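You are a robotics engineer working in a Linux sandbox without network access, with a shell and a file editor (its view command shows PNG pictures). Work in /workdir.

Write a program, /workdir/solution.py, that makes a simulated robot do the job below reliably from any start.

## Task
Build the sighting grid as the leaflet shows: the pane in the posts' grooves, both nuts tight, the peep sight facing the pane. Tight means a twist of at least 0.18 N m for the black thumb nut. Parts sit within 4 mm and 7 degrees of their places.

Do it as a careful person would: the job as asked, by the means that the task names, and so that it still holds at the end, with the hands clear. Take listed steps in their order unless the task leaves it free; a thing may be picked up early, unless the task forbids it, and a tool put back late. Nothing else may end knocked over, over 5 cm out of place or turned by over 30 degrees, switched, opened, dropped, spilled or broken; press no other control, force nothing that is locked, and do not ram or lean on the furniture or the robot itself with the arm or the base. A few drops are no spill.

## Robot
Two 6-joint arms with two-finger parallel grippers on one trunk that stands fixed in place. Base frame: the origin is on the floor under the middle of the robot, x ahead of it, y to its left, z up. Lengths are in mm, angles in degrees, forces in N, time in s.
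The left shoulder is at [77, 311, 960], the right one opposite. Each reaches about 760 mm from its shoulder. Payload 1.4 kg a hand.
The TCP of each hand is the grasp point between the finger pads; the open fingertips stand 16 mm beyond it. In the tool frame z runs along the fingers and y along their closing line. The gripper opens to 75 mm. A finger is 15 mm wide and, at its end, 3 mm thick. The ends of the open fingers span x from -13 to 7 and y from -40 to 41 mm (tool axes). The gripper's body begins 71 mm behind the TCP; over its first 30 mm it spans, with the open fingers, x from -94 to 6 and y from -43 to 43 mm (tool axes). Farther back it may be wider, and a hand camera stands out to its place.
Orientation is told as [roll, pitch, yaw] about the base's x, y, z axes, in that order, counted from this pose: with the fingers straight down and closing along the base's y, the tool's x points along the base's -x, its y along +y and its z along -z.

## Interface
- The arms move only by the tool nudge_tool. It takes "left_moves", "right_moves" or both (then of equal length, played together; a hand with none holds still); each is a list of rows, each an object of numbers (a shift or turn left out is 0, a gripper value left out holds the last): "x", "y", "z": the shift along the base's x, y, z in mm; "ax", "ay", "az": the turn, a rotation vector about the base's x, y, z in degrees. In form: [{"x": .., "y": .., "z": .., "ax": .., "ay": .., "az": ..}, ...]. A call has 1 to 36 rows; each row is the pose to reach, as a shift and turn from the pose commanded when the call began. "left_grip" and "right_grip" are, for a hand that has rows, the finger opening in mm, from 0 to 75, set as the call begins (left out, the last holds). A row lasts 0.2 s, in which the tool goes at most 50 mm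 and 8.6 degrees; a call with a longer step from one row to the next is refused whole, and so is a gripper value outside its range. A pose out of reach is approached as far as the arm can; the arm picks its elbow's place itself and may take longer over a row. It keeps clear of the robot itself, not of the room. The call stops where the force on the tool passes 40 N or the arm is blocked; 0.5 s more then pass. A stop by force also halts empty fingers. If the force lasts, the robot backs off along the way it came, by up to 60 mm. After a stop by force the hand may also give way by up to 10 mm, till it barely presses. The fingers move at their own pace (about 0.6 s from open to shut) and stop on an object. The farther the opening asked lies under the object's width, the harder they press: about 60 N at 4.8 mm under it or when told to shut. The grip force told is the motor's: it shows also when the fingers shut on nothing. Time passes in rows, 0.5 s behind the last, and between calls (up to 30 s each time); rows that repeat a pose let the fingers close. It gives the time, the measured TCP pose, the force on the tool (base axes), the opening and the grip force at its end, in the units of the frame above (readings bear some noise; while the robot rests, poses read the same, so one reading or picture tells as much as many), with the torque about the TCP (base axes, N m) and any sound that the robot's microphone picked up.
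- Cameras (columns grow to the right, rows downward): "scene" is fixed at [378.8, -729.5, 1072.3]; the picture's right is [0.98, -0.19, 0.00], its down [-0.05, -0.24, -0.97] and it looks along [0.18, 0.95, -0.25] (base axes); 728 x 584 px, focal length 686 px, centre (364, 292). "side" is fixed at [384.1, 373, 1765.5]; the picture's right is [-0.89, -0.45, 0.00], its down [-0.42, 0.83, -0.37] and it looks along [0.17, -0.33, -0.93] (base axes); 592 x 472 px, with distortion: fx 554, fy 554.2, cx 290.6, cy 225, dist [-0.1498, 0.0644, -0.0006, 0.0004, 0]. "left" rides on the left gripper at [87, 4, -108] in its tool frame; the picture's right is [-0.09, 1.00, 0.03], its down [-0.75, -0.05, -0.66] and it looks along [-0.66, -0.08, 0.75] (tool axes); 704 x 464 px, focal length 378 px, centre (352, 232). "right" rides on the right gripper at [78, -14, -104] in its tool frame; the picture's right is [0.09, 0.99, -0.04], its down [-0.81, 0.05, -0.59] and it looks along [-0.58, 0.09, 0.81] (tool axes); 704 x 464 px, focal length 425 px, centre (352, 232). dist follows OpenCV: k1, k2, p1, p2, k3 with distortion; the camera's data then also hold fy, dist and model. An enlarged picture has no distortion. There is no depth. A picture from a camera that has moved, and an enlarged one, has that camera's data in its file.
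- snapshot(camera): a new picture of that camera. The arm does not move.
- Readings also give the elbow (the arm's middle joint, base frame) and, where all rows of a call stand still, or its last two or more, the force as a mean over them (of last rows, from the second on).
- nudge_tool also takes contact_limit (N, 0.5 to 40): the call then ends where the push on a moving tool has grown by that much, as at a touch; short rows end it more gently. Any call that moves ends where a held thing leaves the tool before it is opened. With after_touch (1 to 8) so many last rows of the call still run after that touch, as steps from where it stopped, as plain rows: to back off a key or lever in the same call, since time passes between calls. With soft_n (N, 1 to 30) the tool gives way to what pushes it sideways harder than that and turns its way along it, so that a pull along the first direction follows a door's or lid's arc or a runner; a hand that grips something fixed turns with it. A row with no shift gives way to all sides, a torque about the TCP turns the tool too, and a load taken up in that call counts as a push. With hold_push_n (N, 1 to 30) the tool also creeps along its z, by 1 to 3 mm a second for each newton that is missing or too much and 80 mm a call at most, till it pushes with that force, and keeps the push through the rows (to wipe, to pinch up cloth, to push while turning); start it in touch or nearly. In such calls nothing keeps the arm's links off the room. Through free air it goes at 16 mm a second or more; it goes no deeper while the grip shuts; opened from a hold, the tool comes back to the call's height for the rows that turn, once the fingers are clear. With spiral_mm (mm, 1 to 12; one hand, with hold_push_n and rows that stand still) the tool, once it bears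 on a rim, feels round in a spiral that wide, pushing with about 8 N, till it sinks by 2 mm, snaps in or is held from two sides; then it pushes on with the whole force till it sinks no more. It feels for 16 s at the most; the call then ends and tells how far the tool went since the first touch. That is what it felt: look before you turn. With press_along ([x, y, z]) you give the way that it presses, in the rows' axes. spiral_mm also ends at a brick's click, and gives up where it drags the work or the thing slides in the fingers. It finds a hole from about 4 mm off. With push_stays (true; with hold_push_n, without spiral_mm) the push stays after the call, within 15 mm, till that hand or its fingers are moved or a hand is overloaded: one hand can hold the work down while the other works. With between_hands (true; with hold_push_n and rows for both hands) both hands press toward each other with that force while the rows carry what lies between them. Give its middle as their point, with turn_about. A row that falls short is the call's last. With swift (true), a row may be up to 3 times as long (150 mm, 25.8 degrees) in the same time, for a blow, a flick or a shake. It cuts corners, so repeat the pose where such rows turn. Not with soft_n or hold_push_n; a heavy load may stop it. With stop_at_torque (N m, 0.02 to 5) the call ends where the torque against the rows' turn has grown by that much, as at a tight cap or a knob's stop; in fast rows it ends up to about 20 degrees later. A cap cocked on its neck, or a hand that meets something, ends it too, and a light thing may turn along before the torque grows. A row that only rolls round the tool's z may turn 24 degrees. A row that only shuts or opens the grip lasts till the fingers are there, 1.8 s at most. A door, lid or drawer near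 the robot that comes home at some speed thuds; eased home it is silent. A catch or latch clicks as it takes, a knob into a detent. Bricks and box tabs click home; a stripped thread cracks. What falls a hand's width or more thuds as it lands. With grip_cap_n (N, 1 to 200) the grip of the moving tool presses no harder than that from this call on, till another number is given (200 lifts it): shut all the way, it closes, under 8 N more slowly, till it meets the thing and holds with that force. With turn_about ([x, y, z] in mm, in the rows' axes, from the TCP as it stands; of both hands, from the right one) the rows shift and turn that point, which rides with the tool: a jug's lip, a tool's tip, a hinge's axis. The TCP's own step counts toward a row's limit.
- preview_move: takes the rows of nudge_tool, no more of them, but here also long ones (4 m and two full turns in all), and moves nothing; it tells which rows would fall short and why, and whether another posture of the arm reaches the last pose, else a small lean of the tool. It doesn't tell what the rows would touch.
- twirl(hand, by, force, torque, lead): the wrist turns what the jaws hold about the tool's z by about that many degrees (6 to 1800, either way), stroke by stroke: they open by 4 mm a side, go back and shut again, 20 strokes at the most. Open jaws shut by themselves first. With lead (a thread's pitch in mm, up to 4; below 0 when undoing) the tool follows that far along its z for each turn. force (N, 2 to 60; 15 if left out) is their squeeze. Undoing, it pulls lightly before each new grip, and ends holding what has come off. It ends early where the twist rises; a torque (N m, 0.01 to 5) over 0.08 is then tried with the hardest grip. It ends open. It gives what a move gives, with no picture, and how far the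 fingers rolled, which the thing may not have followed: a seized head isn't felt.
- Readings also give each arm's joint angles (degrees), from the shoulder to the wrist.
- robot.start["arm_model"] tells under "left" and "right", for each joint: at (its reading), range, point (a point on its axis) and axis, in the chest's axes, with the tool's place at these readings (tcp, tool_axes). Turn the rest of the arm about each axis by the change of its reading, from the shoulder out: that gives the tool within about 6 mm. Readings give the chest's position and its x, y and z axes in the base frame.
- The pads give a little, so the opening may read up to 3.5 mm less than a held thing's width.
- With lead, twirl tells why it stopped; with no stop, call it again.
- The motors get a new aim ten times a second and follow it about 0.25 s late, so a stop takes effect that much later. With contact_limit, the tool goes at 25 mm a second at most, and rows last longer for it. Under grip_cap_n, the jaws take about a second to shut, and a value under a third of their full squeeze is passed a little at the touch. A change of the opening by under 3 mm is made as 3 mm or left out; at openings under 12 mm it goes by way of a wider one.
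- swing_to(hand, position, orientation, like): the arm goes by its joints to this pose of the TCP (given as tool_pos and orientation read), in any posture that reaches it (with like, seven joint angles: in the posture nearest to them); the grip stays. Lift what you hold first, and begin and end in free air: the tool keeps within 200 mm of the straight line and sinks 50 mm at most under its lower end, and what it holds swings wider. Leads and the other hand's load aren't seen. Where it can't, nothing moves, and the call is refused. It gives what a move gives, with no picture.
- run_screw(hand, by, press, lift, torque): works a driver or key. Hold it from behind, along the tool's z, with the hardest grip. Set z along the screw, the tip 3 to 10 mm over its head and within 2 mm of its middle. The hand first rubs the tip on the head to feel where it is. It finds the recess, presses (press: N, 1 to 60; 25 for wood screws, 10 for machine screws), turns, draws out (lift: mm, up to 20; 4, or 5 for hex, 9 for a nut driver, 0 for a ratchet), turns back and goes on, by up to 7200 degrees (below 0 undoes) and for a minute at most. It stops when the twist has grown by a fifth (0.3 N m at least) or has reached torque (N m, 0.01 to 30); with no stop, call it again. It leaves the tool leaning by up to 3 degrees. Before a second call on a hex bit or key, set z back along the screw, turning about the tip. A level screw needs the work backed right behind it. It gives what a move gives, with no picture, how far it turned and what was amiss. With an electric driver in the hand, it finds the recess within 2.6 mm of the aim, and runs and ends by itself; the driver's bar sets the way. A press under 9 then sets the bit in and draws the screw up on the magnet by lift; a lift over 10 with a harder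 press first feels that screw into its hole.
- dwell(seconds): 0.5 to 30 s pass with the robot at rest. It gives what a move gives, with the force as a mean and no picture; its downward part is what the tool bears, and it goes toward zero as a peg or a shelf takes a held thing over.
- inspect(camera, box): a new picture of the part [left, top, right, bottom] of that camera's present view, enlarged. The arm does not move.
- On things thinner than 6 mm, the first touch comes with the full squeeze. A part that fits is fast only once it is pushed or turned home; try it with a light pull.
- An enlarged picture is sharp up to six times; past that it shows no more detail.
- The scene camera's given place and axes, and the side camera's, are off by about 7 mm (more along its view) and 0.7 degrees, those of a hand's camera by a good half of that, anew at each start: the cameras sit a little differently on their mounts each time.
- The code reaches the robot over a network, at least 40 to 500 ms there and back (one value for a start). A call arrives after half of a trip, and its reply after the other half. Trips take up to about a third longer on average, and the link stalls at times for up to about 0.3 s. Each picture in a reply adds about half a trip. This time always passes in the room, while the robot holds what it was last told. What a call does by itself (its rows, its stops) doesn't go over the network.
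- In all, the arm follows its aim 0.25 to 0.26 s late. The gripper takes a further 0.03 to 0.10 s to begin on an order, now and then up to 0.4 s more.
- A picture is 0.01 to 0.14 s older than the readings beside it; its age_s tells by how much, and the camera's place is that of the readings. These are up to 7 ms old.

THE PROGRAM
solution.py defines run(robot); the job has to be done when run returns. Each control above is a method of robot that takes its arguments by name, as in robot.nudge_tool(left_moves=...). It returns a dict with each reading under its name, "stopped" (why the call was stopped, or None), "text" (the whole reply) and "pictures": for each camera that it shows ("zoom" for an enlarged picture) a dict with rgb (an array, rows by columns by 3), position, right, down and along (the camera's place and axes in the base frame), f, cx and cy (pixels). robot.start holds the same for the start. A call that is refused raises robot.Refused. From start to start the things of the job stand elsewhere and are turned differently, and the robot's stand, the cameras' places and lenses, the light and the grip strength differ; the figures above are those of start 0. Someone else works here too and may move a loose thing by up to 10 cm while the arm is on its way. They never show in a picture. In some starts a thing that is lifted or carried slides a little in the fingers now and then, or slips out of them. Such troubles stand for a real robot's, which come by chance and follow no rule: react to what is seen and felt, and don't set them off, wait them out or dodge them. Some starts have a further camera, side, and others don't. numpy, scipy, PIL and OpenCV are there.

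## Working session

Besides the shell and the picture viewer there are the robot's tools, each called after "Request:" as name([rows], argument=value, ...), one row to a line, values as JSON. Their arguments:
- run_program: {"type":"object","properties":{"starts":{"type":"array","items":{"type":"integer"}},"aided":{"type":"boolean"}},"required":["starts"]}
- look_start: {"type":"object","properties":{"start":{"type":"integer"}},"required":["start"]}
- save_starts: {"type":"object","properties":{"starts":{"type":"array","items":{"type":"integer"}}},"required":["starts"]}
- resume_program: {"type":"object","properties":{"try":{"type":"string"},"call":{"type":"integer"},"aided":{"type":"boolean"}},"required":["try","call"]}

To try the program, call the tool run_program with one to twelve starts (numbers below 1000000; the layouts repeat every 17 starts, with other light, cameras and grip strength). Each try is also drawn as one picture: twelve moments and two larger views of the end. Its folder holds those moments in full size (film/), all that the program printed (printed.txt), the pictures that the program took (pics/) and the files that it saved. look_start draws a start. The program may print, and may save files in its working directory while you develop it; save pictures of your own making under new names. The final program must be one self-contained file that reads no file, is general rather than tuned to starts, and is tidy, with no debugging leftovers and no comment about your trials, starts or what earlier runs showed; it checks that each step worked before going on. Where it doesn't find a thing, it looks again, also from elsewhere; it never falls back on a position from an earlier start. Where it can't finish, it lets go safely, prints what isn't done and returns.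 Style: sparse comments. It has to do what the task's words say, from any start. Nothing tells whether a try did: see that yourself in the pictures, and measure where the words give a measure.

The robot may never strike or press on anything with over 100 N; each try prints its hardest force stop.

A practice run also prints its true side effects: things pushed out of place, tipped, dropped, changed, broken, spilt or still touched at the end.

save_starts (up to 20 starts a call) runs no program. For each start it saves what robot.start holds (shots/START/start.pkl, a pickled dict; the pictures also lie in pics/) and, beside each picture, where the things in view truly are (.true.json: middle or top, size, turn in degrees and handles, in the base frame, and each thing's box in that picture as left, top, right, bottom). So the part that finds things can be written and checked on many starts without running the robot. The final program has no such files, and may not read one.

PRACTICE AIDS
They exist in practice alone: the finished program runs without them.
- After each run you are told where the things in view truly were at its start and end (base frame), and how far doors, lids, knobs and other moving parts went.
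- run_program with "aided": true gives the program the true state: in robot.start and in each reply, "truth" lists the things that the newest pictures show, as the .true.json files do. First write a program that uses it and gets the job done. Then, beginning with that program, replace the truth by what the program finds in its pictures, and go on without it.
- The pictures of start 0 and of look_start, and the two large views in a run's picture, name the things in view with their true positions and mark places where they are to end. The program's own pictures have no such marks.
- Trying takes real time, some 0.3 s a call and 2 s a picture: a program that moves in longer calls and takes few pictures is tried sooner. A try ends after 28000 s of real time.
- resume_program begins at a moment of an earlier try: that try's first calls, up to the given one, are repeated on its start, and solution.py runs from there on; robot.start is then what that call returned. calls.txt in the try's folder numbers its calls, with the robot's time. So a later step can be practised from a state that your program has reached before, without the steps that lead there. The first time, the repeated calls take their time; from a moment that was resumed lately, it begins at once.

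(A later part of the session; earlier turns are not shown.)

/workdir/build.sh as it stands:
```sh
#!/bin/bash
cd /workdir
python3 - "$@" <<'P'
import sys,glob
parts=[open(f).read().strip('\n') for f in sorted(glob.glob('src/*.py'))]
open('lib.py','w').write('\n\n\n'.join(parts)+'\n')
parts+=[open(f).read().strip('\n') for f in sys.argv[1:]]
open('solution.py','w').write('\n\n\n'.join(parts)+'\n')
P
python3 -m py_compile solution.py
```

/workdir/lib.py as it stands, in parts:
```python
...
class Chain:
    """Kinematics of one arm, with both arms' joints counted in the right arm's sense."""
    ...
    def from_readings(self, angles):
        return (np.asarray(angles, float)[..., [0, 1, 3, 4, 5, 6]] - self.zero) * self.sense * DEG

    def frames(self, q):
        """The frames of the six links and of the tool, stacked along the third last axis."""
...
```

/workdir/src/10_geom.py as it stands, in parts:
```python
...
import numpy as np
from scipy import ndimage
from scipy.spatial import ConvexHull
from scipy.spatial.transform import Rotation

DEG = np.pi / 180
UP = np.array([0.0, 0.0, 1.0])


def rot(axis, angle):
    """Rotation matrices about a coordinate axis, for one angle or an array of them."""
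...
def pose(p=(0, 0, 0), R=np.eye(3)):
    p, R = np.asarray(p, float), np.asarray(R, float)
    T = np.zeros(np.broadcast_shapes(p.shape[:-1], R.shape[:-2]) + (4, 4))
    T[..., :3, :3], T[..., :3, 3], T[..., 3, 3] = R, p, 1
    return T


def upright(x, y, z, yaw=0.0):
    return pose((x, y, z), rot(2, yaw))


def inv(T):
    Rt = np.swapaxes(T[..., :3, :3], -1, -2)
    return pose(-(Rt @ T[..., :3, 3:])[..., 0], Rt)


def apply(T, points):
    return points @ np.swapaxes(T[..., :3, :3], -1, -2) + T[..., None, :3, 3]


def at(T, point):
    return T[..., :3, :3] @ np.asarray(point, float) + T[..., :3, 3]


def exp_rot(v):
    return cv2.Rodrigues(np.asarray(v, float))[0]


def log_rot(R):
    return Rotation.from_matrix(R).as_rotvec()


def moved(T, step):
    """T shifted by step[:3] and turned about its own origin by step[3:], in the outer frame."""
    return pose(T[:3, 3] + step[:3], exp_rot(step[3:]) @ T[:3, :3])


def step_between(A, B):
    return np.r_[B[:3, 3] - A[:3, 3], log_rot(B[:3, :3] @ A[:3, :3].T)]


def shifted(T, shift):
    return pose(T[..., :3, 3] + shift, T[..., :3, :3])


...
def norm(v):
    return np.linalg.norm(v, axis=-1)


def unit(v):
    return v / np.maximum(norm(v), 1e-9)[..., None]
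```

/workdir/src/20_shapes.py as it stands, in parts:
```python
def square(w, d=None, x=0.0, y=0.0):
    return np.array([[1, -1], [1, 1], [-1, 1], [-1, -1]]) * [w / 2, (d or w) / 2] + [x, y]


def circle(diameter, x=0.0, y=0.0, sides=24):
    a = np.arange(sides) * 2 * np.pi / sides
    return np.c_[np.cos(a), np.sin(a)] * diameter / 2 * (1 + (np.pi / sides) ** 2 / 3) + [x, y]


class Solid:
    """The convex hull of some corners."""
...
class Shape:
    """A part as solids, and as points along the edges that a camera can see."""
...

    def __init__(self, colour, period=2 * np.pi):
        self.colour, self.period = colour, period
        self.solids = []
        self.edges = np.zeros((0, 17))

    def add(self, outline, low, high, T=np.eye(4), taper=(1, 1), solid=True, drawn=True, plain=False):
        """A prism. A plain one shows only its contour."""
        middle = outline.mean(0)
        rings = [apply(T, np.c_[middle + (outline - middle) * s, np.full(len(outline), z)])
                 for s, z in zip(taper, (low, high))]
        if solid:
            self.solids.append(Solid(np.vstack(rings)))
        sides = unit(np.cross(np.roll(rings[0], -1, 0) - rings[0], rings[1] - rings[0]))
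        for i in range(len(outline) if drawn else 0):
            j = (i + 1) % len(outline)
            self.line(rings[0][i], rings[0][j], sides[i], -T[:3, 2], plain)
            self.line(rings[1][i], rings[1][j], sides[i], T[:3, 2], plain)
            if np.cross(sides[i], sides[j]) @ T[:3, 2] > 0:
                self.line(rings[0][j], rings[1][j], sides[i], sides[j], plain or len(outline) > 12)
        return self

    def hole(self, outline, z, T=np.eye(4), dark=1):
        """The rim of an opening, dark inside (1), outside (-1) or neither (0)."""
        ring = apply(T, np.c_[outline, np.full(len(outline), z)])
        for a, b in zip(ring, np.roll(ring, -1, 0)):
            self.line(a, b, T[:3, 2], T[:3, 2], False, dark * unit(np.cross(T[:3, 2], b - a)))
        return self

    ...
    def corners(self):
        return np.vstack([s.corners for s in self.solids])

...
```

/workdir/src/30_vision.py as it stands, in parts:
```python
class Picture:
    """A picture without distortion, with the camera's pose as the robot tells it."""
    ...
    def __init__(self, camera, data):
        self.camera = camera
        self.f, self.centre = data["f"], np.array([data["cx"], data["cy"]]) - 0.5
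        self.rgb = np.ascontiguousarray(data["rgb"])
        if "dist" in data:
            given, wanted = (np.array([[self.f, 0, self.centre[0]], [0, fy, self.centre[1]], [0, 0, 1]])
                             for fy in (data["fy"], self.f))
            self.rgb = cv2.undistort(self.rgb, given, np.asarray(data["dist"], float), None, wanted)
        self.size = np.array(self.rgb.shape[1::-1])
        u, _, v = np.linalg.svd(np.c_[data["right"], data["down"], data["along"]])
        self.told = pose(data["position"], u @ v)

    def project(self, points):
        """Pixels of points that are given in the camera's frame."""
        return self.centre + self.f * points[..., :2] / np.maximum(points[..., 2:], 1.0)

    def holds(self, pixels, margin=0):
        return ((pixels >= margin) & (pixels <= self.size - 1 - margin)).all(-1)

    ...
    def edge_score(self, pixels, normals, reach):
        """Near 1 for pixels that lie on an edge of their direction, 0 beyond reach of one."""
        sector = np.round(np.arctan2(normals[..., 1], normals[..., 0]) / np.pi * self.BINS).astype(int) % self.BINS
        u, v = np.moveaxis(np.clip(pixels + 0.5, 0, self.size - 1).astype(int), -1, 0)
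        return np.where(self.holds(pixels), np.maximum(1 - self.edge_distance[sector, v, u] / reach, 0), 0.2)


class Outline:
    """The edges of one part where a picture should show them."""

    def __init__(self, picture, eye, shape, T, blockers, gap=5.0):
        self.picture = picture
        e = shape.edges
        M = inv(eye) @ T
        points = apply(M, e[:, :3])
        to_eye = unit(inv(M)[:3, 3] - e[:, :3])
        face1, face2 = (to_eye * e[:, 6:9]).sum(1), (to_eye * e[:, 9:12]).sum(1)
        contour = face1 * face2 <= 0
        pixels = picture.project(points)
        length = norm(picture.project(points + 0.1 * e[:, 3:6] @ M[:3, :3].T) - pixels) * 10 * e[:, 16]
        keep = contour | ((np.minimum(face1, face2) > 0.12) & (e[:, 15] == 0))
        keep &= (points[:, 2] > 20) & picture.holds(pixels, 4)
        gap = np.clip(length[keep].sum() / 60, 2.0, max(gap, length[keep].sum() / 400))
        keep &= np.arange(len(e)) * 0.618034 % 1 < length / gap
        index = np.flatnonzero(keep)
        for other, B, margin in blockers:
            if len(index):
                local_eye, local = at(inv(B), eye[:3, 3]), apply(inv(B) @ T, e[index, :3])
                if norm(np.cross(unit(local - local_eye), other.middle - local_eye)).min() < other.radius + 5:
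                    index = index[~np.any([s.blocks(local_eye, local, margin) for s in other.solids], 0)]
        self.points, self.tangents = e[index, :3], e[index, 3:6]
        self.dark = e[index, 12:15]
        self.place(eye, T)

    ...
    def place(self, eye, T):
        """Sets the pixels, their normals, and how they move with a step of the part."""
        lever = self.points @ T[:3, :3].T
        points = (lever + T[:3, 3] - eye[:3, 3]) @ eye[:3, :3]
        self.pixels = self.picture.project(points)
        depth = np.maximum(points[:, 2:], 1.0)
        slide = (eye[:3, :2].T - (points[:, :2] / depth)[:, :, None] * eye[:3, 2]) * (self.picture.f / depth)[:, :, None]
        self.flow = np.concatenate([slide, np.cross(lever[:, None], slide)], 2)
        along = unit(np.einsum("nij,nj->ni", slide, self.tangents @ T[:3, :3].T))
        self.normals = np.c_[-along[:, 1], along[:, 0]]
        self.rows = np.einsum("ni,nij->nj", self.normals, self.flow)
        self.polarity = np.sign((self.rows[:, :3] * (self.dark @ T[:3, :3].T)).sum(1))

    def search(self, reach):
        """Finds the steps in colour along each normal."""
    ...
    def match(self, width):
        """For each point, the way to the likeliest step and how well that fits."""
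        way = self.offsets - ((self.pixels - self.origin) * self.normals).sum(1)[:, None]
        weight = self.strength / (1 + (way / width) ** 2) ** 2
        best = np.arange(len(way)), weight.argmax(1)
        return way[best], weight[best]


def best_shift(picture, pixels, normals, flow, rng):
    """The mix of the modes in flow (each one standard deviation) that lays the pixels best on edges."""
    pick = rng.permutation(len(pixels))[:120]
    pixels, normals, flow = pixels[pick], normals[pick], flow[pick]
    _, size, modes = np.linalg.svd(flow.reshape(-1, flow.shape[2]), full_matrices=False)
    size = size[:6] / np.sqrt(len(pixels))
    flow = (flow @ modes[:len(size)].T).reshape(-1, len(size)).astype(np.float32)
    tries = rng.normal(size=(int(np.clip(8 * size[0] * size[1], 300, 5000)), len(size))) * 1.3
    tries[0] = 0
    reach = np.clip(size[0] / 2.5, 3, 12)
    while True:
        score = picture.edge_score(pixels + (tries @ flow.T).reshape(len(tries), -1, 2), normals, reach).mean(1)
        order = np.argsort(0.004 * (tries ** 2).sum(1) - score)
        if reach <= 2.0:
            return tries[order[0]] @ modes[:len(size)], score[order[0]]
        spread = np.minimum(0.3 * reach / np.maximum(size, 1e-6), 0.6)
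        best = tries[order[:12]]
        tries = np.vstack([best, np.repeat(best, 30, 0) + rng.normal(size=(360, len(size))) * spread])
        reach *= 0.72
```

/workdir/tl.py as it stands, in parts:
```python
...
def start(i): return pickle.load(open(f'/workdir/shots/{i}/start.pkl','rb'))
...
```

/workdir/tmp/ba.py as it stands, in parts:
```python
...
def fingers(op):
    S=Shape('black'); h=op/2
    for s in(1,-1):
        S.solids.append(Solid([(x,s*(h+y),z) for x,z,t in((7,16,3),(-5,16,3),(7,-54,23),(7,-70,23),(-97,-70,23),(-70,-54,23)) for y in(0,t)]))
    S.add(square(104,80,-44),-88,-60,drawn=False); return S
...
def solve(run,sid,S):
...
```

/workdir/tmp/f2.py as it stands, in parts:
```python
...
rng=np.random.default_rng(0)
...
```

View /workdir/tmp/a.png

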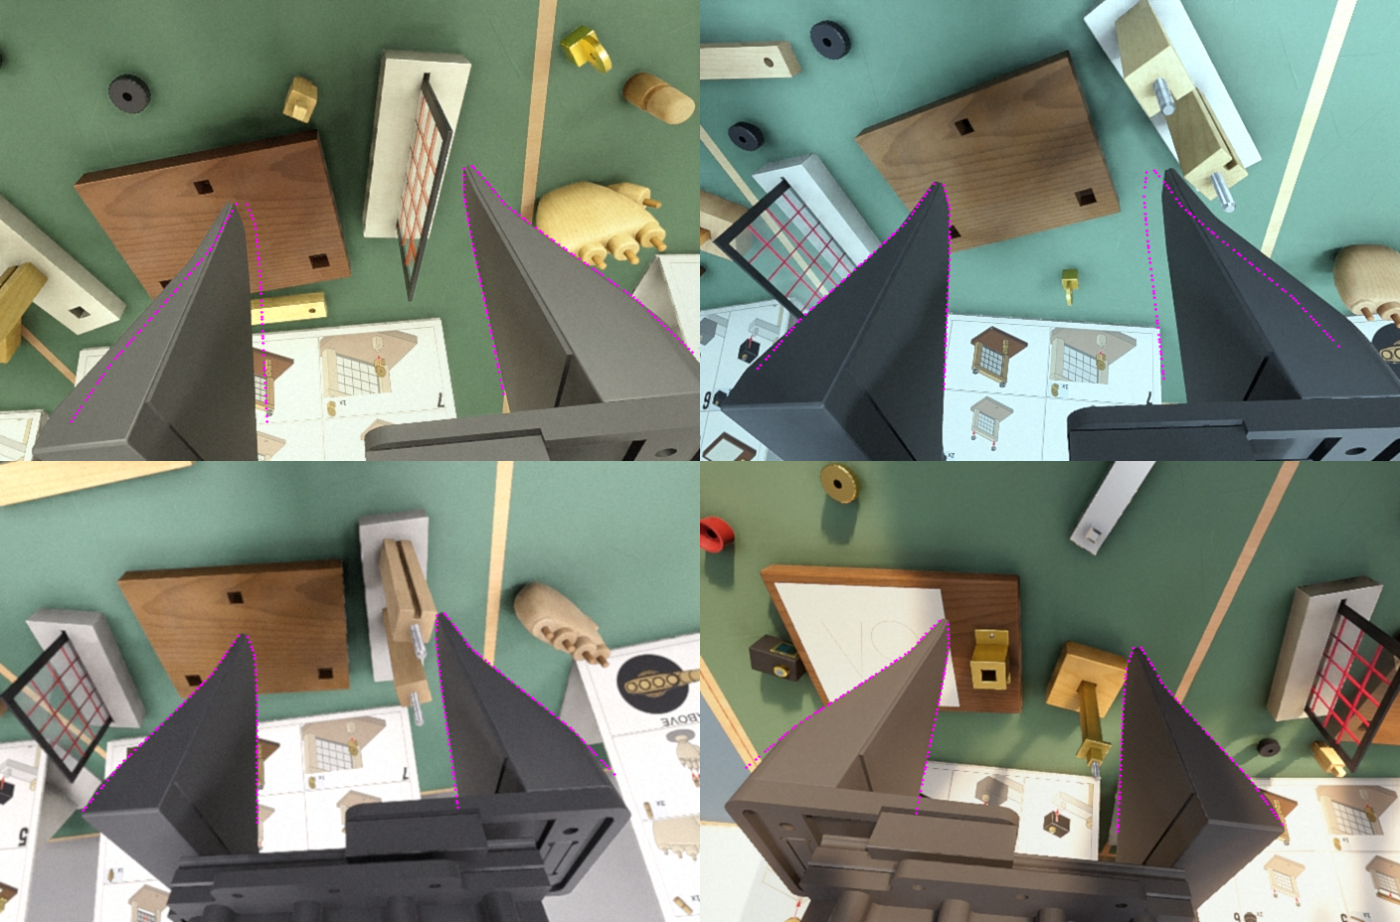

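```bash
cd /workdir
python3 - <<'E'
s=open('src/10_geom.py').read()
s=s.replace("from scipy import ndimage\n","from scipy import ndimage\nfrom scipy.linalg import block_diag\n")
s=s.replace("UP = np.array([0.0, 0.0, 1.0])\n","UP = np.array([0.0, 0.0, 1.0])\nFINGERS_DOWN = np.diag([-1.0, 1.0, -1.0])\n")
s=s.replace('''def shifted(T, shift):''','''def lever(d):
    """Turns a step about one point into the same step about a point that lies d farther."""
    A = np.eye(6)
    A[:3, 3:] = [[0, d[2], -d[1]], [-d[2], 0, d[0]], [d[1], -d[0], 0]]
    return A


def axes_of(T):
    return np.kron(np.eye(2), T[:3, :3])


def spread(mm, degrees):
    return np.r_[np.ones(3) * mm, np.ones(3) * degrees * DEG]


def shifted(T, shift):''')
open('src/10_geom.py','w').write(s)

s=open('src/20_shapes.py').read()
s=s.replace('''    def __init__(self, colour, period=2 * np.pi):
        self.colour, self.period = colour, period
        self.solids = []
''','''    def __init__(self, colour, period=2 * np.pi):
        self.colour, self.period = colour, period
        self.solids, self.boxes = [], []
''')
s=s.replace('''        if solid:
            self.solids.append(Solid(np.vstack(rings)))
''','''        corners = np.vstack(rings)
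        self.boxes.append((corners.min(0), corners.max(0)))
        if solid:
            self.solids.append(Solid(corners))
''')
open('src/20_shapes.py','w').write(s)

s=open('src/30_vision.py').read()
i=s.index('def best_shift')
s=s[:i]+'''def best_shift(outlines, flows, rng):
    """The mix of the modes in flows (each one standard deviation) that lays the outlines best on edges."""
    total = sum(map(len, outlines))
    picks = [rng.permutation(len(o))[:max(30, 130 * len(o) // total)] for o in outlines]
    stacked = np.vstack([flow[pick] for flow, pick in zip(flows, picks)])
    _, size, modes = np.linalg.svd(stacked.reshape(-1, stacked.shape[2]), full_matrices=False)
    size, modes = size[:8] / np.sqrt(len(stacked)), modes[:8]
    if size[0] < 1.2:
        return np.zeros(modes.shape[1])
    flows = [np.float32(flow[pick] @ modes.T).reshape(-1, len(size)).T for flow, pick in zip(flows, picks)]
    reach = np.clip(size[0] / 2.5, 3, 14)
    tries = rng.normal(size=(int(np.clip(40 * np.prod(1 + 1.5 * size / reach), 300, 6000)), len(size))) * 1.3
    tries[0] = 0
    while True:
        score = sum(o.picture.edge_score(np.float32(o.pixels[pick]) + (np.float32(tries) @ flow).reshape(len(tries), -1, 2),
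                                         o.normals[pick], reach).sum(1)
                    for o, flow, pick in zip(outlines, flows, picks)) / len(stacked)
        best = tries[np.argsort(0.004 * (tries ** 2).sum(1) - score)[:16]]
        if reach <= 2.0:
            return best[0] @ modes
        scatter = np.minimum(0.3 * reach / np.maximum(size, 1e-6), 0.6)
        tries = np.vstack([best, np.repeat(best, 30, 0) + rng.normal(size=(480, len(size))) * scatter])
        reach *= 0.8
'''
open('src/30_vision.py','w').write(s)
E
cat > src/25_parts.py <<'E'
BASE_TOP = 22.0
POST_X, POST_Y, STEM_Y = 73.0, 48.0, -52.0
POST_TENON, POST_TOP, STUD_TOP = 16.0, 126.0, 155.0
PANE_HEIGHT, RAIL_HEIGHT, NUT_HEIGHT = 108.0, 15.0, 16.0
STEM_TENON, STEM_TOP, PIN_TOP = 14.0, 44.0, 53.0
ON_EDGE = pose(R=rot(0, np.pi / 2))

BASE = (Shape("brown").add(square(200, 150), 0, BASE_TOP)
        .hole(square(17, x=POST_X, y=POST_Y), BASE_TOP)
        .hole(square(17, x=-POST_X, y=POST_Y), BASE_TOP)
        .hole(square(13, y=STEM_Y), BASE_TOP))
POST = (Shape("wood")
        .add(np.array([[12, -12], [12, -2.5], [6, -2.5], [6, 2.5], [12, 2.5], [12, 12], [-12, 12], [-12, -12]]),
             POST_TENON, POST_TOP)
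        .add(square(16), 0, POST_TENON)
        .add(circle(6), POST_TOP, STUD_TOP, plain=True))
PANE = (Shape("black", np.pi).add(square(134, 3), 0, PANE_HEIGHT, solid=False, plain=True)
        .hole(square(116, 94, y=54), 0, ON_EDGE, dark=-1)
        .add(square(9, 3, x=62.5), 0, PANE_HEIGHT, drawn=False)
        .add(square(9, 3, x=-62.5), 0, PANE_HEIGHT, drawn=False)
        .add(square(134, 3), 0, 7, drawn=False)
        .add(square(134, 3), PANE_HEIGHT - 7, PANE_HEIGHT, drawn=False))
RAIL = (Shape("wood", np.pi).add(square(176, 24), 0, RAIL_HEIGHT)
        .hole(circle(7.5, POST_X), RAIL_HEIGHT).hole(circle(7.5, -POST_X), RAIL_HEIGHT))
NUT = Shape("black", 0).add(circle(26), 5, NUT_HEIGHT).add(circle(16), 0, 5, plain=True).hole(circle(6.5), NUT_HEIGHT)
STEM = (Shape("wood", np.pi / 2).add(square(12), 0, STEM_TENON).add(square(18), STEM_TENON, STEM_TOP)
        .add(square(8), STEM_TOP, PIN_TOP))
PEEP = Shape("brass", np.pi).add(square(18), 0, 17).add(circle(28, y=30), -2, 2, ON_EDGE)
HOLDER = Shape("white", np.pi).add(square(56, 176), 0, 21)
STAND = Shape("white", np.pi).add(square(60, 156), 0, 24)

FINGER_BACK = np.array([[7, 2.3, 15], [7, 4.5, 4], [7, 6.1, -8], [7, 12.7, -25], [7, 21.6, -46], [7, 24.7, -60]])
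FINGER_SLOPE = np.array([[7, 0, 16], [-4.6, 0, 16], [-10.3, 0, 10], [-18.7, 0, 0], [-26.9, 0, -13], [-43.8, 0, -38]])


def finger_shape(side):
    """A finger, with its pad in the plane y = 0."""
    shape, mirror = Shape("black"), np.array([1.0, side, 1.0])
    x, y, _ = np.eye(3)
    for line, faces in ((FINGER_BACK * mirror, (x, x)), (FINGER_SLOPE * mirror, (y, -y))):
        for a, b in zip(line, line[1:]):
            shape.line(a, b, *faces, False)
    root = [[7, 0, -62], [-66, 0, -62], [-66, 12, -62]]
    shape.solids.append(Solid(np.vstack([FINGER_BACK, FINGER_SLOPE, root]) * mirror))
    return shape


FINGERS = {side: finger_shape(side) for side in (1, -1)}
PALM = Shape("black").add(square(106, 90, x=-44), -90, -59, drawn=False)
E
cat > src/40_belief.py <<'E'
class Belief:
    """A Kalman filter for corrections to everything that is only roughly known."""

    def __init__(self):
        self.P, self.members = np.zeros((0, 0)), []

    def enrol(self, member, deviation):
        self.members.append(member)
        self.P = block_diag(self.P, np.diag(np.square(deviation)))
        return slice(len(self.P) - len(deviation), len(self.P))

    def correct(self, step):
        for member in self.members:
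            member.correct(step[member.span])

    def replace(self, span, slopes):
        """The members of span become this linear function of the state."""
        self.P[span] = slopes @ self.P
        self.P[:, span] = self.P @ slopes.T

    def given(self, information):
        P = np.linalg.solve(np.eye(len(self.P)) + self.P @ information, self.P)
        return (P + P.T) / 2

    def root(self):
        values, vectors = np.linalg.eigh(self.P)
        return vectors * np.sqrt(np.maximum(values, 0))


class Frame:
    """An uncertain pose within a parent frame. Its corrections go along its own axes."""

    def __init__(self, belief, parent, local, deviation):
        self.belief, self.parent, self.local = belief, parent, local
        self.span = belief.enrol(self, deviation)

    @property
    def T(self):
        return self.parent.T @ self.local if self.parent else self.local

    @property
    def place(self):
        return self.T[:3, 3]

    def correct(self, step):
        self.local = self.local @ pose(step[:3], exp_rot(step[3:]))

    def slopes(self, point):
        """How the state moves the frame, as a step about a point."""
        T = self.T
        J = self.parent.slopes(point) if self.parent else np.zeros((6, len(self.belief.P)))
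        J[:, self.span] += lever(point - T[:3, 3]) @ axes_of(T)
        return J

    def slopes_from(self, other):
        return self.slopes(self.place) - other.slopes(self.place)

    def doubt(self, other, point):
        """Standard deviations of the pose as seen from another frame, about a point."""
        J = self.slopes(point) - other.slopes(point)
        return np.sqrt(np.abs(((J @ self.belief.P) * J).sum(1)))

    def attach(self, parent):
        T = self.T
        self.belief.replace(self.span, axes_of(T).T @ self.slopes_from(parent))
        self.parent, self.local = parent, inv(parent.T) @ T

    def loosen(self, deviation, about=None):
        """Allows for an unseen move, along the axes of the pose about and about its origin."""
        T = self.T
        about = T if about is None else about
        M = axes_of(T).T @ lever(T[:3, 3] - about[:3, 3]) @ axes_of(about) * deviation
        self.belief.P[self.span, self.span] += M @ M.T

    def assume(self, parent, T, deviation, about=None):
        """Forgets what was known and starts from a guess."""
        self.belief.replace(self.span, np.zeros((6, len(self.belief.P))))
        self.parent, self.local = parent, inv(parent.T) @ T
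        self.loosen(deviation, about)


class Thing(Frame):
    def __init__(self, name, shape, parent, local=np.eye(4), deviation=np.zeros(6)):
        super().__init__(parent.belief, parent, local, deviation)
        self.name, self.shape = name, shape

    @property
    def middle(self):
        return at(self.T, self.shape.middle)


class Joints:
    """The true angles of an arm's joints: the readings plus offset, gain, sag, play and a rest that wanders."""

    MASSES = [(1, 1.5, (0, 0, 132)), (2, 1.0, (0, 0, 125)), (3, 0.47, (-50, 0, 60)), (4, 0.37, (0, 0, 0)),
              (5, 0.7, (0, 0, 80))]
    USUAL = np.array([0, 30, 85, 40, 0, 0]) * DEG
    PLAY_LAG = np.array([0.15, 1.0, 0.7, 0.7, 0.5, 0.6]) * DEG
    WANDER = np.array([0.06, 0.08, 0.08, 0.15, 0.15, 0.15]) * DEG

    def __init__(self, belief, chain):
        self.belief, self.chain = belief, chain
        self.shoulder = Frame(belief, None, pose(chain.root), spread((8, 8, 3), 0.4))
        self.terms = DEG * np.array([[0] * 6, [0] * 6, [0, 0.1, 0.05, 0.4, 0.1, 0],
                                     [-0.19, -0.07, -0.03, -0.04, -0.11, -0.09], [0] * 6])
        deviation = DEG * np.array([[1, 1, 1, 2.2, 1.3, 1.3], [0.4] * 6, [0, 0.06, 0.08, 0.25, 0.25, 0],
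                                    [0.03] * 6, self.WANDER / DEG])
        self.span = belief.enrol(self, deviation.ravel())
        self.sense(self.USUAL, np.zeros(6))
        self.seen_at = self.read

    def weight(self, q):
        """Roughly the torque of gravity on each joint, in N m."""
        F = self.chain.frames(q)
        axes, torque = F[range(6), :3, [2, 1, 1, 1, 0, 2]], np.zeros(6)
        for link, mass, centre in self.MASSES:
            arm = at(F[link], centre) - F[:link + 1, :3, 3]
            torque[:link + 1] += 0.00981 * mass * (arm[:, 0] * axes[:link + 1, 1] - arm[:, 1] * axes[:link + 1, 0])
        return torque

    def causes(self, q, lag):
        return np.array([np.ones(6), q - self.USUAL, self.weight(q), np.tanh(lag / self.PLAY_LAG), np.ones(6)])

    def sense(self, read, lag):
        self.read, self.present = read, self.causes(read, lag)

    def to_reading(self, q):
        return q - (self.terms * self.causes(q - self.terms[0], np.zeros(6))).sum(0)

    @property
    def q(self):
        return self.read + (self.terms * self.present).sum(0)

    @property
    def mount(self):
        return self.shoulder.T @ pose(-self.chain.root)

    @property
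    def T(self):
        return self.mount @ self.chain.forward(self.q)

    def jacobian(self, point):
        return lever(point - self.T[:3, 3]) @ axes_of(self.mount) @ self.chain.jacobian(self.q)

    def slopes(self, point):
        J = self.shoulder.slopes(point)
        J[:, self.span] += np.tile(self.jacobian(point), len(self.terms)) * self.present.ravel()
        return J

    def correct(self, step):
        self.terms = self.terms + step.reshape(self.terms.shape)

    def wander(self):
        """Lets the unexplained rest fade by how far the arm has gone since it was last seen."""
        way, self.seen_at = norm(self.read - self.seen_at), self.read
        if way > 0:
            keep, rest = 0.92 * np.exp(-way / 0.6), slice(self.span.stop - 6, self.span.stop)
            self.terms[-1] *= keep
            self.belief.replace(rest, keep * np.eye(len(self.belief.P))[rest])
            self.belief.P[rest, rest] += np.diag((1 - keep ** 2) * self.WANDER ** 2)
E
cat > src/50_arm.py <<'E'
class Setback(Exception):
    """A step that did not work."""


def balls(a, b, count, radius):
    return np.c_[np.linspace(a, b, count), np.full(count, radius)]


class Arm:
    """Moves one soft arm along paths of true joint angles, against the friction of its joints."""

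    STIFFNESS = np.array([35.0, 40.0, 30.0, 4.5, 4.5, 4.5])
    PULSE_GAIN = 0.38
    SUBSETS = np.array(list(itertools.product((0.0, 1.0), repeat=6))[1:])
    LINKS = {1: balls((0, 0, 0), (0, 0, 264), 7, 52),
             2: balls((-25, 0, 40), (0, 0, 252), 7, 52),
             3: np.vstack([balls((-30, 0, 15), (-68, 0, 74), 3, 44), [0, 0, 74, 40]])}

    def __init__(self, robot, side, belief):
        self.robot, self.side = robot, side
        self.chain = Chain(robot.start, side)
        self.joints = Joints(belief, self.chain)
        self.tool = Thing("palm", PALM, self.joints, deviation=spread(1.5, 0.5))
        told = self.told_pose(robot.start)
        self.view = Picture(side, robot.start["pictures"][side])
        self.camera = Frame(belief, self.tool, inv(told) @ self.view.told, spread((2.3, 2.3, 4.8), 0.27))
        self.fingers = {s: Thing("finger", shape, self.tool) for s, shape in FINGERS.items()}
        self.command = self.chain.inverse(told)[0]
        self.thresholds = np.ones((2, 6))
        self.load, self.grip = None, 75.0
        self.read(robot.start)

    def told_pose(self, reply):
        turn = Rotation.from_euler("xyz", reply[self.side + "_orientation"], degrees=True)
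        return pose(reply[self.side + "_tool_pos"], turn.as_matrix() @ FINGERS_DOWN)

    def read(self, reply):
        q = self.chain.from_readings(reply[self.side + "_joint angles"])
        noise = spread(0.105, 0.058)
        J = self.chain.jacobian(q) / noise[:, None]
        error = step_between(self.chain.forward(q), self.told_pose(reply)) / noise
        q = q + np.linalg.solve(J.T @ J + np.eye(6) / noise[3] ** 2, J.T @ error)
        self.joints.sense(q, self.command - q)
        self.reply, self.opening = reply, reply[self.side + "_opening"]
        for side, finger in self.fingers.items():
            finger.local = pose((0, side * self.opening / 2, 0))

    @property
    def q(self):
        return self.joints.q

    @property
    def T(self):
        return self.tool.T

    def forward(self, q):
        return self.joints.mount @ self.chain.forward(q) @ self.tool.local

    def inverse(self, T):
        return self.chain.inverse(inv(self.joints.mount) @ T @ inv(self.tool.local))

    def hand(self, opening):
        """Balls (x, y, z, radius) that fill the hand, in the tool's frame."""
        camera, half = self.camera.local[:3, 3], opening / 2
        finger = np.vstack([balls((5.5, 1.5, 14.5), (-3.5, 1.5, 14.5), 3, 1.5),
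                            balls((5, 2.3, 8), (4.5, 3, -8), 4, 2.3),
                            balls((-8, 2, 9), (-42, 2, -38), 8, 2.0),
                            balls((1, 6, -20), (0, 17, -50), 4, 6.0),
                            balls((-50, 7, -50), (-88, 7, -60), 4, 7.0)]) + [0, half, 0, 0]
        width = max(28, half + 12)
        return np.vstack([finger, finger * [1, -1, 1, 1],
                          *(balls((x, -width, -75), (x, width, -75), 5, 19) for x in (-84, -57, -30, -4)),
                          balls((-44, 0, -100), (-44, 0, -170), 4, 35), [-82, 0, -102, 20],
                          balls((0, 0, -125), camera - (10, 0, 15), 6, 9), np.r_[camera - (-3, 0, 4), 17]])

    def body(self, q, opening):
        """Centres and radii of the balls of the links and then of the hand."""
        F = self.joints.mount @ self.chain.frames(q)
        parts = [(F[..., link, :, :], b) for link, b in self.LINKS.items()]
        parts.append((F[..., 6, :, :] @ self.tool.local, self.hand(opening)))
        return np.concatenate([apply(T, b[:, :3]) for T, b in parts], -2), np.concatenate([b[:, 3] for _, b in parts])

    def rows_needed(self, path, mm, degrees):
        F = self.chain.forward(path)
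        turn = norm(log_rot(F[1:, :3, :3] @ np.swapaxes(F[:-1, :3, :3], 1, 2)))
        return np.maximum.reduce([norm(np.diff(F[:, :3, 3], axis=0)) / mm, turn / (degrees * DEG),
                                  np.abs(np.diff(path, axis=0)).max(1) / (1.5 * degrees * DEG)])

    def play(self, commands, **options):
        """Sends commands for the motors, one to a row."""
        path = np.clip(np.vstack([self.command, commands]), self.chain.low, self.chain.high)
        counts = np.maximum(np.ceil(self.rows_needed(path, 47, 8.2)), 1).astype(int)
        path = np.vstack([np.linspace(a, b, n + 1)[1:] for a, b, n in zip(path, path[1:], counts)])
        for first in range(0, len(path), 36):
            part, origin = path[first:first + 36], self.chain.forward(self.command)
            rows = [dict(zip(("x", "y", "z", "ax", "ay", "az"), (step_between(origin, T) / spread(1, 1)).tolist()))
                    for T in self.chain.forward(part)]
            reply = self.robot.nudge_tool(**{self.side + "_moves": rows}, **options)
            self.command = part[-1]
            self.read(reply)
            if reply["stopped"]:
                self.anchor()
                raise Setback(f"the {self.side} arm was stopped: {reply['stopped']}")

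    def anchor(self):
        """Commands the present pose outright, so that the command is known again."""
        told = self.told_pose(self.reply)
        self.command = self.chain.inverse(told)[0]
        try:
            self.read(self.robot.swing_to(hand=self.side, position=self.reply[self.side + "_tool_pos"],
                                          orientation=self.reply[self.side + "_orientation"],
                                          like=self.reply[self.side + "_joint angles"]))
        except self.robot.Refused as refusal:
            trace("anchor refused", refusal)
            self.read(self.reply)

    def friction(self, q):
        """How far each joint trails its command."""
        return DEG * (np.array([0.5, 0.4, 0.6, 0.85, 0.95, 0.85])
                      + np.abs(self.joints.weight(q)) * [0, 0.1, 0.1, 0, 0, 0])

    def glide(self, path, speed=28.0, **options):
        """Follows a path at about speed mm a row, leading each joint by what it would trail."""
        path = np.vstack([self.q, path])
        path = np.vstack([np.linspace(a, b, 2 + int(norm(b - a) / 0.1))[:-1] for a, b in zip(path, path[1:])] + [path[-1]])
        way = np.r_[0, np.cumsum(self.rows_needed(path, speed, min(6.5, speed / 2.5)) + 1e-9)]
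        count = int(way[-1] + 3)
        pace = np.minimum(np.minimum(np.arange(count) + 1, count - np.arange(count)), 3)
        marks = np.r_[0, np.cumsum(pace)] * way[-1] / pace.sum()
        path = np.stack([np.interp(marks, way, column) for column in path.T], 1)
        commands, lead = [], np.zeros(6)
        for q, step in zip(path[1:], np.diff(path, axis=0)):
            lead = np.clip(lead + step / (0.12 * DEG), -1, 1)
            aim = self.joints.to_reading(q) + lead * self.friction(q)
            commands.append(aim + step * [0.2, 0.2, 0.2, 0.7, 0.7, 0.7])
        self.play(commands + [aim, aim, self.joints.to_reading(path[-1])], **options)

    def line(self, A, B):
        """Joint angles along the straight way between two tool poses."""
        step = step_between(A, B)
        count = 2 + int(norm(step / spread(8, 4)))
        return self.inverse(np.array([moved(A, step * s) for s in np.linspace(0, 1, count)]))

    def slide(self, T, speed=12.0, **options):
        path, room = self.line(self.T, T)
        if room[-1] < -8 * DEG:
            raise Setback(f"the {self.side} arm doesn't reach far enough")
        self.glide(path[1:], speed, **options)

    def pulse(self, step, learn=True):
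        """Knocks the joints on by a step too small for a steady push, which would stick and then jump."""
        before, way = self.q, np.sign(step)
        entry = (step < 0).astype(int), np.arange(6)
        scale = self.friction(before) * np.array([[1.9, 1.6, 0.95, 1.35, 1.15, 1.15], [1.9, 2.2, 1.5, 1.35, 1.15, 1.15]])[entry]
        rest = self.joints.to_reading(before)
        self.play([rest + way * self.thresholds[entry] * scale + step / self.PULSE_GAIN, rest + 0.7 * step])
        gone = (self.q - before) * way
        short = (np.abs(step) - gone) / self.PULSE_GAIN
        change = 0.5 * np.clip(short, -0.8 * DEG, 0.6 * DEG) + 0.05 * DEG * (gone < 0.04 * DEG)
        if not learn:
            change = np.minimum(change, 0.05 * DEG)
        self.thresholds[entry] = np.clip(self.thresholds[entry] + np.abs(way) * change / scale, 0.4, 2.0)

    def error(self, goal, tip):
        """The step that the tool lacks to a goal, about a point of the tool."""
        return step_between(self.T @ pose(tip), goal @ pose(tip))

    def best_step(self, goal, tip, tolerance):
        """The step, of as few joints as will do, that is likely to leave the least error."""
        error = self.error(goal, tip) / tolerance
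        J = self.joints.jacobian(at(self.T, tip)) / tolerance[:, None]
        effect = (J ** 2).sum(0)
        used = J * self.SUBSETS[:, None]
        steps = np.linalg.solve(np.swapaxes(used, 1, 2) @ used + np.diag(0.01 * effect), (error @ used)[..., None])[..., 0]
        scatter = (0.1 * steps) ** 2 + self.SUBSETS * (DEG * np.array([0.015, 0.03, 0.025, 0.03, 0.03, 0.04])) ** 2
        step = steps[np.argmin(((steps @ J.T - error) ** 2).sum(1) + scatter @ effect)]
        return step * min(1, 0.7 * DEG / np.abs(step).max())

    def inch(self, goal, tip=(0, 0, 0), tolerance=spread(1.0, 1.2), pulses=12, learn=True):
        for _ in range(pulses):
            if norm(self.error(goal, tip) / tolerance) < 1:
                return True
            self.pulse(self.best_step(goal, tip, tolerance), learn)
        return norm(self.error(goal, tip) / tolerance) < 1

    def jaws(self, opening, force=200, rows=3):
        self.grip = float(opening)
        self.play([self.command] * rows, grip_cap_n=force, **{self.side + "_grip": self.grip})

    def relax(self):
        self.play([self.joints.to_reading(self.q)])
E
cat > src/60_world.py <<'E'
class World:
    """What the robot knows of its cameras, its arms and the things on the table."""

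    def __init__(self, robot):
        self.robot, self.rng, self.belief = robot, np.random.default_rng(0), Belief()
        self.table = Frame(self.belief, None, pose((0, 0, 740)), spread((0, 0, 15), 0))
        self.arms = [Arm(robot, side, self.belief) for side in ("left", "right")]
        self.views = {name: Picture(name, robot.start["pictures"][name])
                      for name in ("scene", "side") if name in robot.start["pictures"]}
        self.fixed = list(self.views)
        self.cameras = {name: Frame(self.belief, None, view.told, spread((4.2, 4.2, 8.5), 0.48))
                        for name, view in self.views.items()}
        for arm in self.arms:
            self.views[arm.side], self.cameras[arm.side] = arm.view, arm.camera
        self.things = []
        self.clutter = None

    def other(self, arm):
        return self.arms[arm is self.arms[0]]

    def add(self, name, shape, T, deviation):
        self.things.append(Thing(name, shape, self.table, inv(self.table.T) @ T, deviation))
        return self.things[-1]

    def snapshot(self, camera):
        return Picture(camera, self.robot.snapshot(camera=camera)["pictures"][camera])

    def zoom(self, camera, point, width):
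        """An enlarged picture of about width mm round a point, or None where that is out of view."""
        view, local = self.views[camera], at(inv(self.cameras[camera].T), point)
        if local[2] < 30 or not view.holds(view.project(local), -0.2 * width * view.f / local[2]):
            return None
        size = view.size * max(width * view.f / local[2] / view.size[1], 1 / 6)
        if size[0] > 0.85 * view.size[0]:
            return self.snapshot(camera)
        corner = np.clip(view.through_lens(local) - size / 2, 0, view.size - size)
        box = [int(v) for v in (*corner, *(corner + size))]
        return Picture(camera, self.robot.inspect(camera=camera, box=box)["pictures"]["zoom"])

    def blockers(self, camera):
        """The solids and the balls that may hide something from a camera."""
        solids = [(thing.shape, thing.T, -0.15) for thing in self.things]
        round_ones = []
        for arm in self.arms:
            T = arm.T
            solids += [(PALM, T, 2.0)] + [(f.shape, T @ f.local, 0.8) for f in arm.fingers.values()]
            centres, radii = arm.body(arm.q, arm.opening)
            round_ones.append(np.c_[centres, radii][radii > (30 if arm.side == camera else 8)])
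        return solids, np.vstack(round_ones)

    def outlines(self, pictures, thing):
        found = []
        for picture in pictures:
            solids, round_ones = self.blockers(picture.camera) if thing in self.things else ([], np.zeros((0, 4)))
            found.append(Outline(picture, self.cameras[picture.camera].T, thing.shape, thing.T, solids, round_ones))
            found[-1].thing = thing
        return [outline for outline in found if len(outline) >= 10]

    def fit(self, pictures, *things, least=0.25):
        """Lays things on their edges in pictures and learns from that. Tells how well they fit, or 0."""
        for arm in self.arms:
            arm.joints.wander()
        outlines = [o for thing in things for o in self.outlines(pictures, thing)]
        if not outlines:
            return 0.0

        def slopes(o):
            return o.thing.slopes_from(self.cameras[o.picture.camera])

        before, root = self.belief.state(), self.belief.root()
        total = root @ best_shift(outlines, [o.flow @ (slopes(o) @ root) for o in outlines], self.rng)
        self.belief.correct(total)
        outlines = [(o, slopes(o)) for thing in things for o in self.outlines(pictures, thing)]
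        for o, _ in outlines:
            o.search(7)
        for width in (3.0, 2.0, 1.5, 1.2, 1.0, 1.0):
            information, pull, fits = np.zeros_like(root), np.zeros(len(root)), []
            for o, J in outlines:
                o.place(self.cameras[o.picture.camera].T, o.thing.T)
                H, g, quality = o.evidence(width)
                if quality > least or width > 1.2:
                    information, pull = information + J.T @ H @ J, pull + J.T @ g
                    fits.append(quality)
            P = self.belief.given(information)
            step = P @ (pull + information @ total) - total
            self.belief.correct(step)
            total += step
        trace_fit(self, things, [o for o, _ in outlines], before)
        if not fits:
            self.belief.restore(before)
            return 0.0
        self.belief.P = P
        return max(fits)
E
python3 - <<'E'
s=open('src/30_vision.py').read()
s=s.replace('''        if "dist" in data:
''','''        self.bend = data.get("dist", (0, 0))[:2]
        if "dist" in data:
''')
s=s.replace('''    def holds(self''','''    def through_lens(self, point):
        """The pixel of a point in the picture as the camera takes it."""
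        r2 = (point[:2] @ point[:2]) / point[2] ** 2
        return self.centre + (self.project(point) - self.centre) * (1 + self.bend[0] * r2 + self.bend[1] * r2 ** 2)

    def holds(self''')
s=s.replace("T, blockers, gap=5.0):","T, solids, balls, gap=5.0):").replace("for other, B, margin in blockers:","for other, B, margin in solids:")
s=s.replace('''        index = np.flatnonzero(keep)
''','''        index = np.flatnonzero(keep)
        index = index[~behind_balls(eye[:3, 3], apply(T, e[index, :3]), balls)]
''')
s=s.replace('''class Outline:''','''def behind_balls(eye, points, balls):
    rays, centres = points - eye, balls[:, :3] - eye
    along = unit(rays) @ centres.T
    reach = np.clip(along, 0, norm(rays)[:, None])
    return ((centres ** 2).sum(1) - 2 * reach * along + reach ** 2 < balls[:, 3] ** 2).any(1)


class Outline:''')
s=s.replace('''        self.flow = np.concatenate''','''        self.scale = self.picture.f / depth[:, 0]
        self.flow = np.concatenate''')
s=s.replace('''        return way[best], weight[best]
''','''        return way[best], weight[best]

    def evidence(self, width):
        """The normal equations for a step of the part, and the share of the outline that is found."""
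        way, weight = self.match(width * max(1.0, 0.3 * self.scale.mean()))
        self.quality = weight.mean()
        weight = weight * min(0.5, 30 / len(self)) / (0.4 ** 2 + (0.15 * self.scale) ** 2)
        return self.rows.T @ (self.rows * weight[:, None]), self.rows.T @ (weight * way), self.quality
''')
open('src/30_vision.py','w').write(s)
s=open('src/40_belief.py').read()
s=s.replace('''    def replace(self''','''    def state(self):
        return [member.local.copy() for member in self.members], self.P.copy()

    def restore(self, state):
        for member, local in zip(self.members, state[0]):
            member.local = local.copy()
        self.P = state[1].copy()

    def replace(self''').replace("self.terms","self.local")
open('src/40_belief.py','w').write(s)
E
cat > exp/dbg.py <<'E'
import pickle, time
np.set_printoptions(precision=2, suppress=True, linewidth=200)
U6 = spread(1, 1)
DBG = dict(n=0, draw=True, t0=time.time(), log=None)
def trace(*a):
    if DBG['log'] is None: DBG['log'] = open('trace.txt', 'w')
    print('%5.0f' % (time.time()-DBG['t0']), *a, file=DBG['log'], flush=True)
def trace_fit(world, things, outlines, before):
    DBG['n'] += 1
    now = world.belief.state(); world.belief.restore(before); T0 = things[0].T; world.belief.restore(now)
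    trace('  fit', DBG['n'], things[0].name, ' '.join('%s:%d/%.2f' % (o.picture.camera, len(o), o.quality) for o in outlines), step_between(T0, things[0].T)/U6)
    if not DBG['draw']: return
    for o in outlines:
        p = o.picture
        if not hasattr(p, 'drawn'): p.drawn = p.rgb[..., ::-1].copy(); p.file = 'fit%03d_%s_%d.jpg' % (DBG['n'], p.camera, p.f)
        for u, v in o.pixels: cv2.circle(p.drawn, (int(u*16), int(v*16)), 12, (255, 0, 255), -1, 16, 4)
        cv2.imwrite(p.file, p.drawn)
KIND={'grid frame base':BASE,'grooved post':POST,'grid pane':PANE,'top rail':RAIL,'sight stem':STEM,'peep sight':PEEP,'black thumb nut':NUT,'post holder':HOLDER,'pane holder':STAND}
def from_truth(world, truth):
    z = [t for t in truth if t['name']=='grid frame base'][0]['foot_top_z'][0]
    world.table.local = pose((0, 0, z)); world.belief.P[world.table.span, world.table.span] *= .001
    for t in truth:
        if t['name'] in KIND and not any(x.name==t['name'] and norm(x.place[:2]-t['centre'][:2])<15 for x in world.things):
            k = KIND[t['name']]; loose = k in (POST, PANE)
            world.add(t['name'], k, upright(*t['centre'][:2], t['foot_top_z'][0] if loose else z, t['yaw']*DEG), spread((1.5, 1.5, .5), (2, 2, 1)) if loose else spread((.6, .6, 0), (0, 0, .6 if k.period else 0)))
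E
cat > exp/e7.py <<'E'
def run(robot):
    w = World(robot); from_truth(w, robot.start['truth']); rng = np.random.default_rng(0)
    base = [t for t in w.things if t.shape is BASE][0]
    for a in w.arms:
        w.fit([a.view], *a.fingers.values())
        q = a.joints.read; a.anchor(); trace('anchor', (a.joints.read-q)/DEG, a.reply['text'][:300], a.reply['clock'])
        a.glide([np.array([35 if a.side=='left' else -35, 6, 90, 84, 0, 0])*DEG])
    for c in w.fixed:
        p = w.snapshot(c)
        for t in [base]+[t for t in w.things if t is not base]: w.fit([p], t)
    for a in w.arms[1:]:
        for p, t in (((430, -60, 960), 5), ((470, -20, 930), 25), ((570, -60, 940), 45)):
            T = pose(p, rot(2, .5)@rot(1, -t*DEG)@FINGERS_DOWN)
            a.glide([a.inverse(T)[0]]); trace('glide', a.error(T, (0, 0, 0))/U6, (a.q-a.inverse(T)[0])/DEG)
            p = w.snapshot(a.side)
            for t in [base]+[t for t in w.things if t is not base]: w.fit([p], t)
            for i in range(6):
                G = moved(T, rng.normal(size=6)*spread(10, 1)) if i % 2 == 0 else moved(G, rng.normal(size=6)*spread(1, .2))
                if i % 2 == 0: a.slide(G); trace(' slide', a.error(G, (0, 0, 0))/U6, (a.q-a.inverse(G)[0])/DEG)
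                E = []; tip = (0, 0, 100); tol = spread((.35, .35, .8), .8)
                for k in range(20):
                    E.append(norm(a.error(G, tip)/tol))
                    if E[-1] < 1: break
                    a.inch(G, tip, tol, 1)
                trace('  inch', np.round(E, 1))
            trace(a.thresholds.ravel())
E
./build.sh exp/dbg.py exp/e7.py
```

```text
(no output)
```

Request:
run_program(starts=[13], aided=true)

```text
start 13: the program ran to its end; ended at 278 s after 209 calls; force stops 0; side effects: none; picture: runs/014_start13/film.png
truly, at the start (base frame, mm): grid frame base middle [480.0, 27.0, 757.0], turned -92.0 degrees; grooved post middle [375.0, 255.0, 828.0], turned -179.0 degrees; grooved post middle [437.0, 253.0, 828.0], turned -173.0 degrees; grid pane middle [560.0, -140.0, 804.0], turned 4.0 degrees; top rail middle [296.0, -158.0, 753.0], turned 86.0 degrees; sight stem middle [483.0, 191.0, 772.0], turned 160.0 degrees; peep sight middle [288.0, 121.0, 768.0], turned -64.0 degrees; black thumb nut middle [294.0, 206.0, 754.0], turned -142.0 degrees; black thumb nut middle [595.0, 30.0, 754.0], turned 95.0 degrees; thick thumb middle [351.0, 429.0, 774.0], turned -148.0 degrees; brass column middle [467.0, -284.0, 823.0], turned -135.0 degrees; wrist stand middle [485.0, 558.0, 777.0], turned -46.0 degrees; prism arm middle [362.0, -313.0, 760.0], turned -26.0 degrees; column holder middle [467.0, -284.0, 760.0], turned -135.0 degrees; pane holder middle [560.0, -138.0, 758.0], turned -86.0 degrees; long finger joint middle [425.0, 756.0, 781.0], turned -96.0 degrees
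truly, at the end (base frame, mm): grid frame base middle [480.0, 27.0, 757.0], turned -92.0 degrees; grooved post middle [375.0, 255.0, 828.0], turned -179.0 degrees; grooved post middle [437.0, 253.0, 828.0], turned -173.0 degrees; grid pane middle [560.0, -140.0, 804.0], turned 4.0 degrees; top rail middle [296.0, -158.0, 753.0], turned 86.0 degrees; sight stem middle [483.0, 191.0, 772.0], turned 160.0 degrees; peep sight middle [288.0, 121.0, 768.0], turned -64.0 degrees; black thumb nut middle [294.0, 206.0, 754.0], turned -142.0 degrees; black thumb nut middle [595.0, 30.0, 754.0], turned 95.0 degrees; pane holder middle [560.0, -138.0, 758.0], turned -86.0 degrees; leaflet middle [760.0, 81.0, 879.0], turned -93.0 degrees; thick thumb middle [351.0, 429.0, 774.0], turned -148.0 degrees; brass column middle [467.0, -284.0, 823.0], turned -135.0 degrees; column holder middle [467.0, -284.0, 760.0], turned -135.0 degrees; wrist stand middle [485.0, 558.0, 777.0], turned -46.0 degrees; prism arm middle [362.0, -313.0, 760.0], turned -26.0 degrees
```

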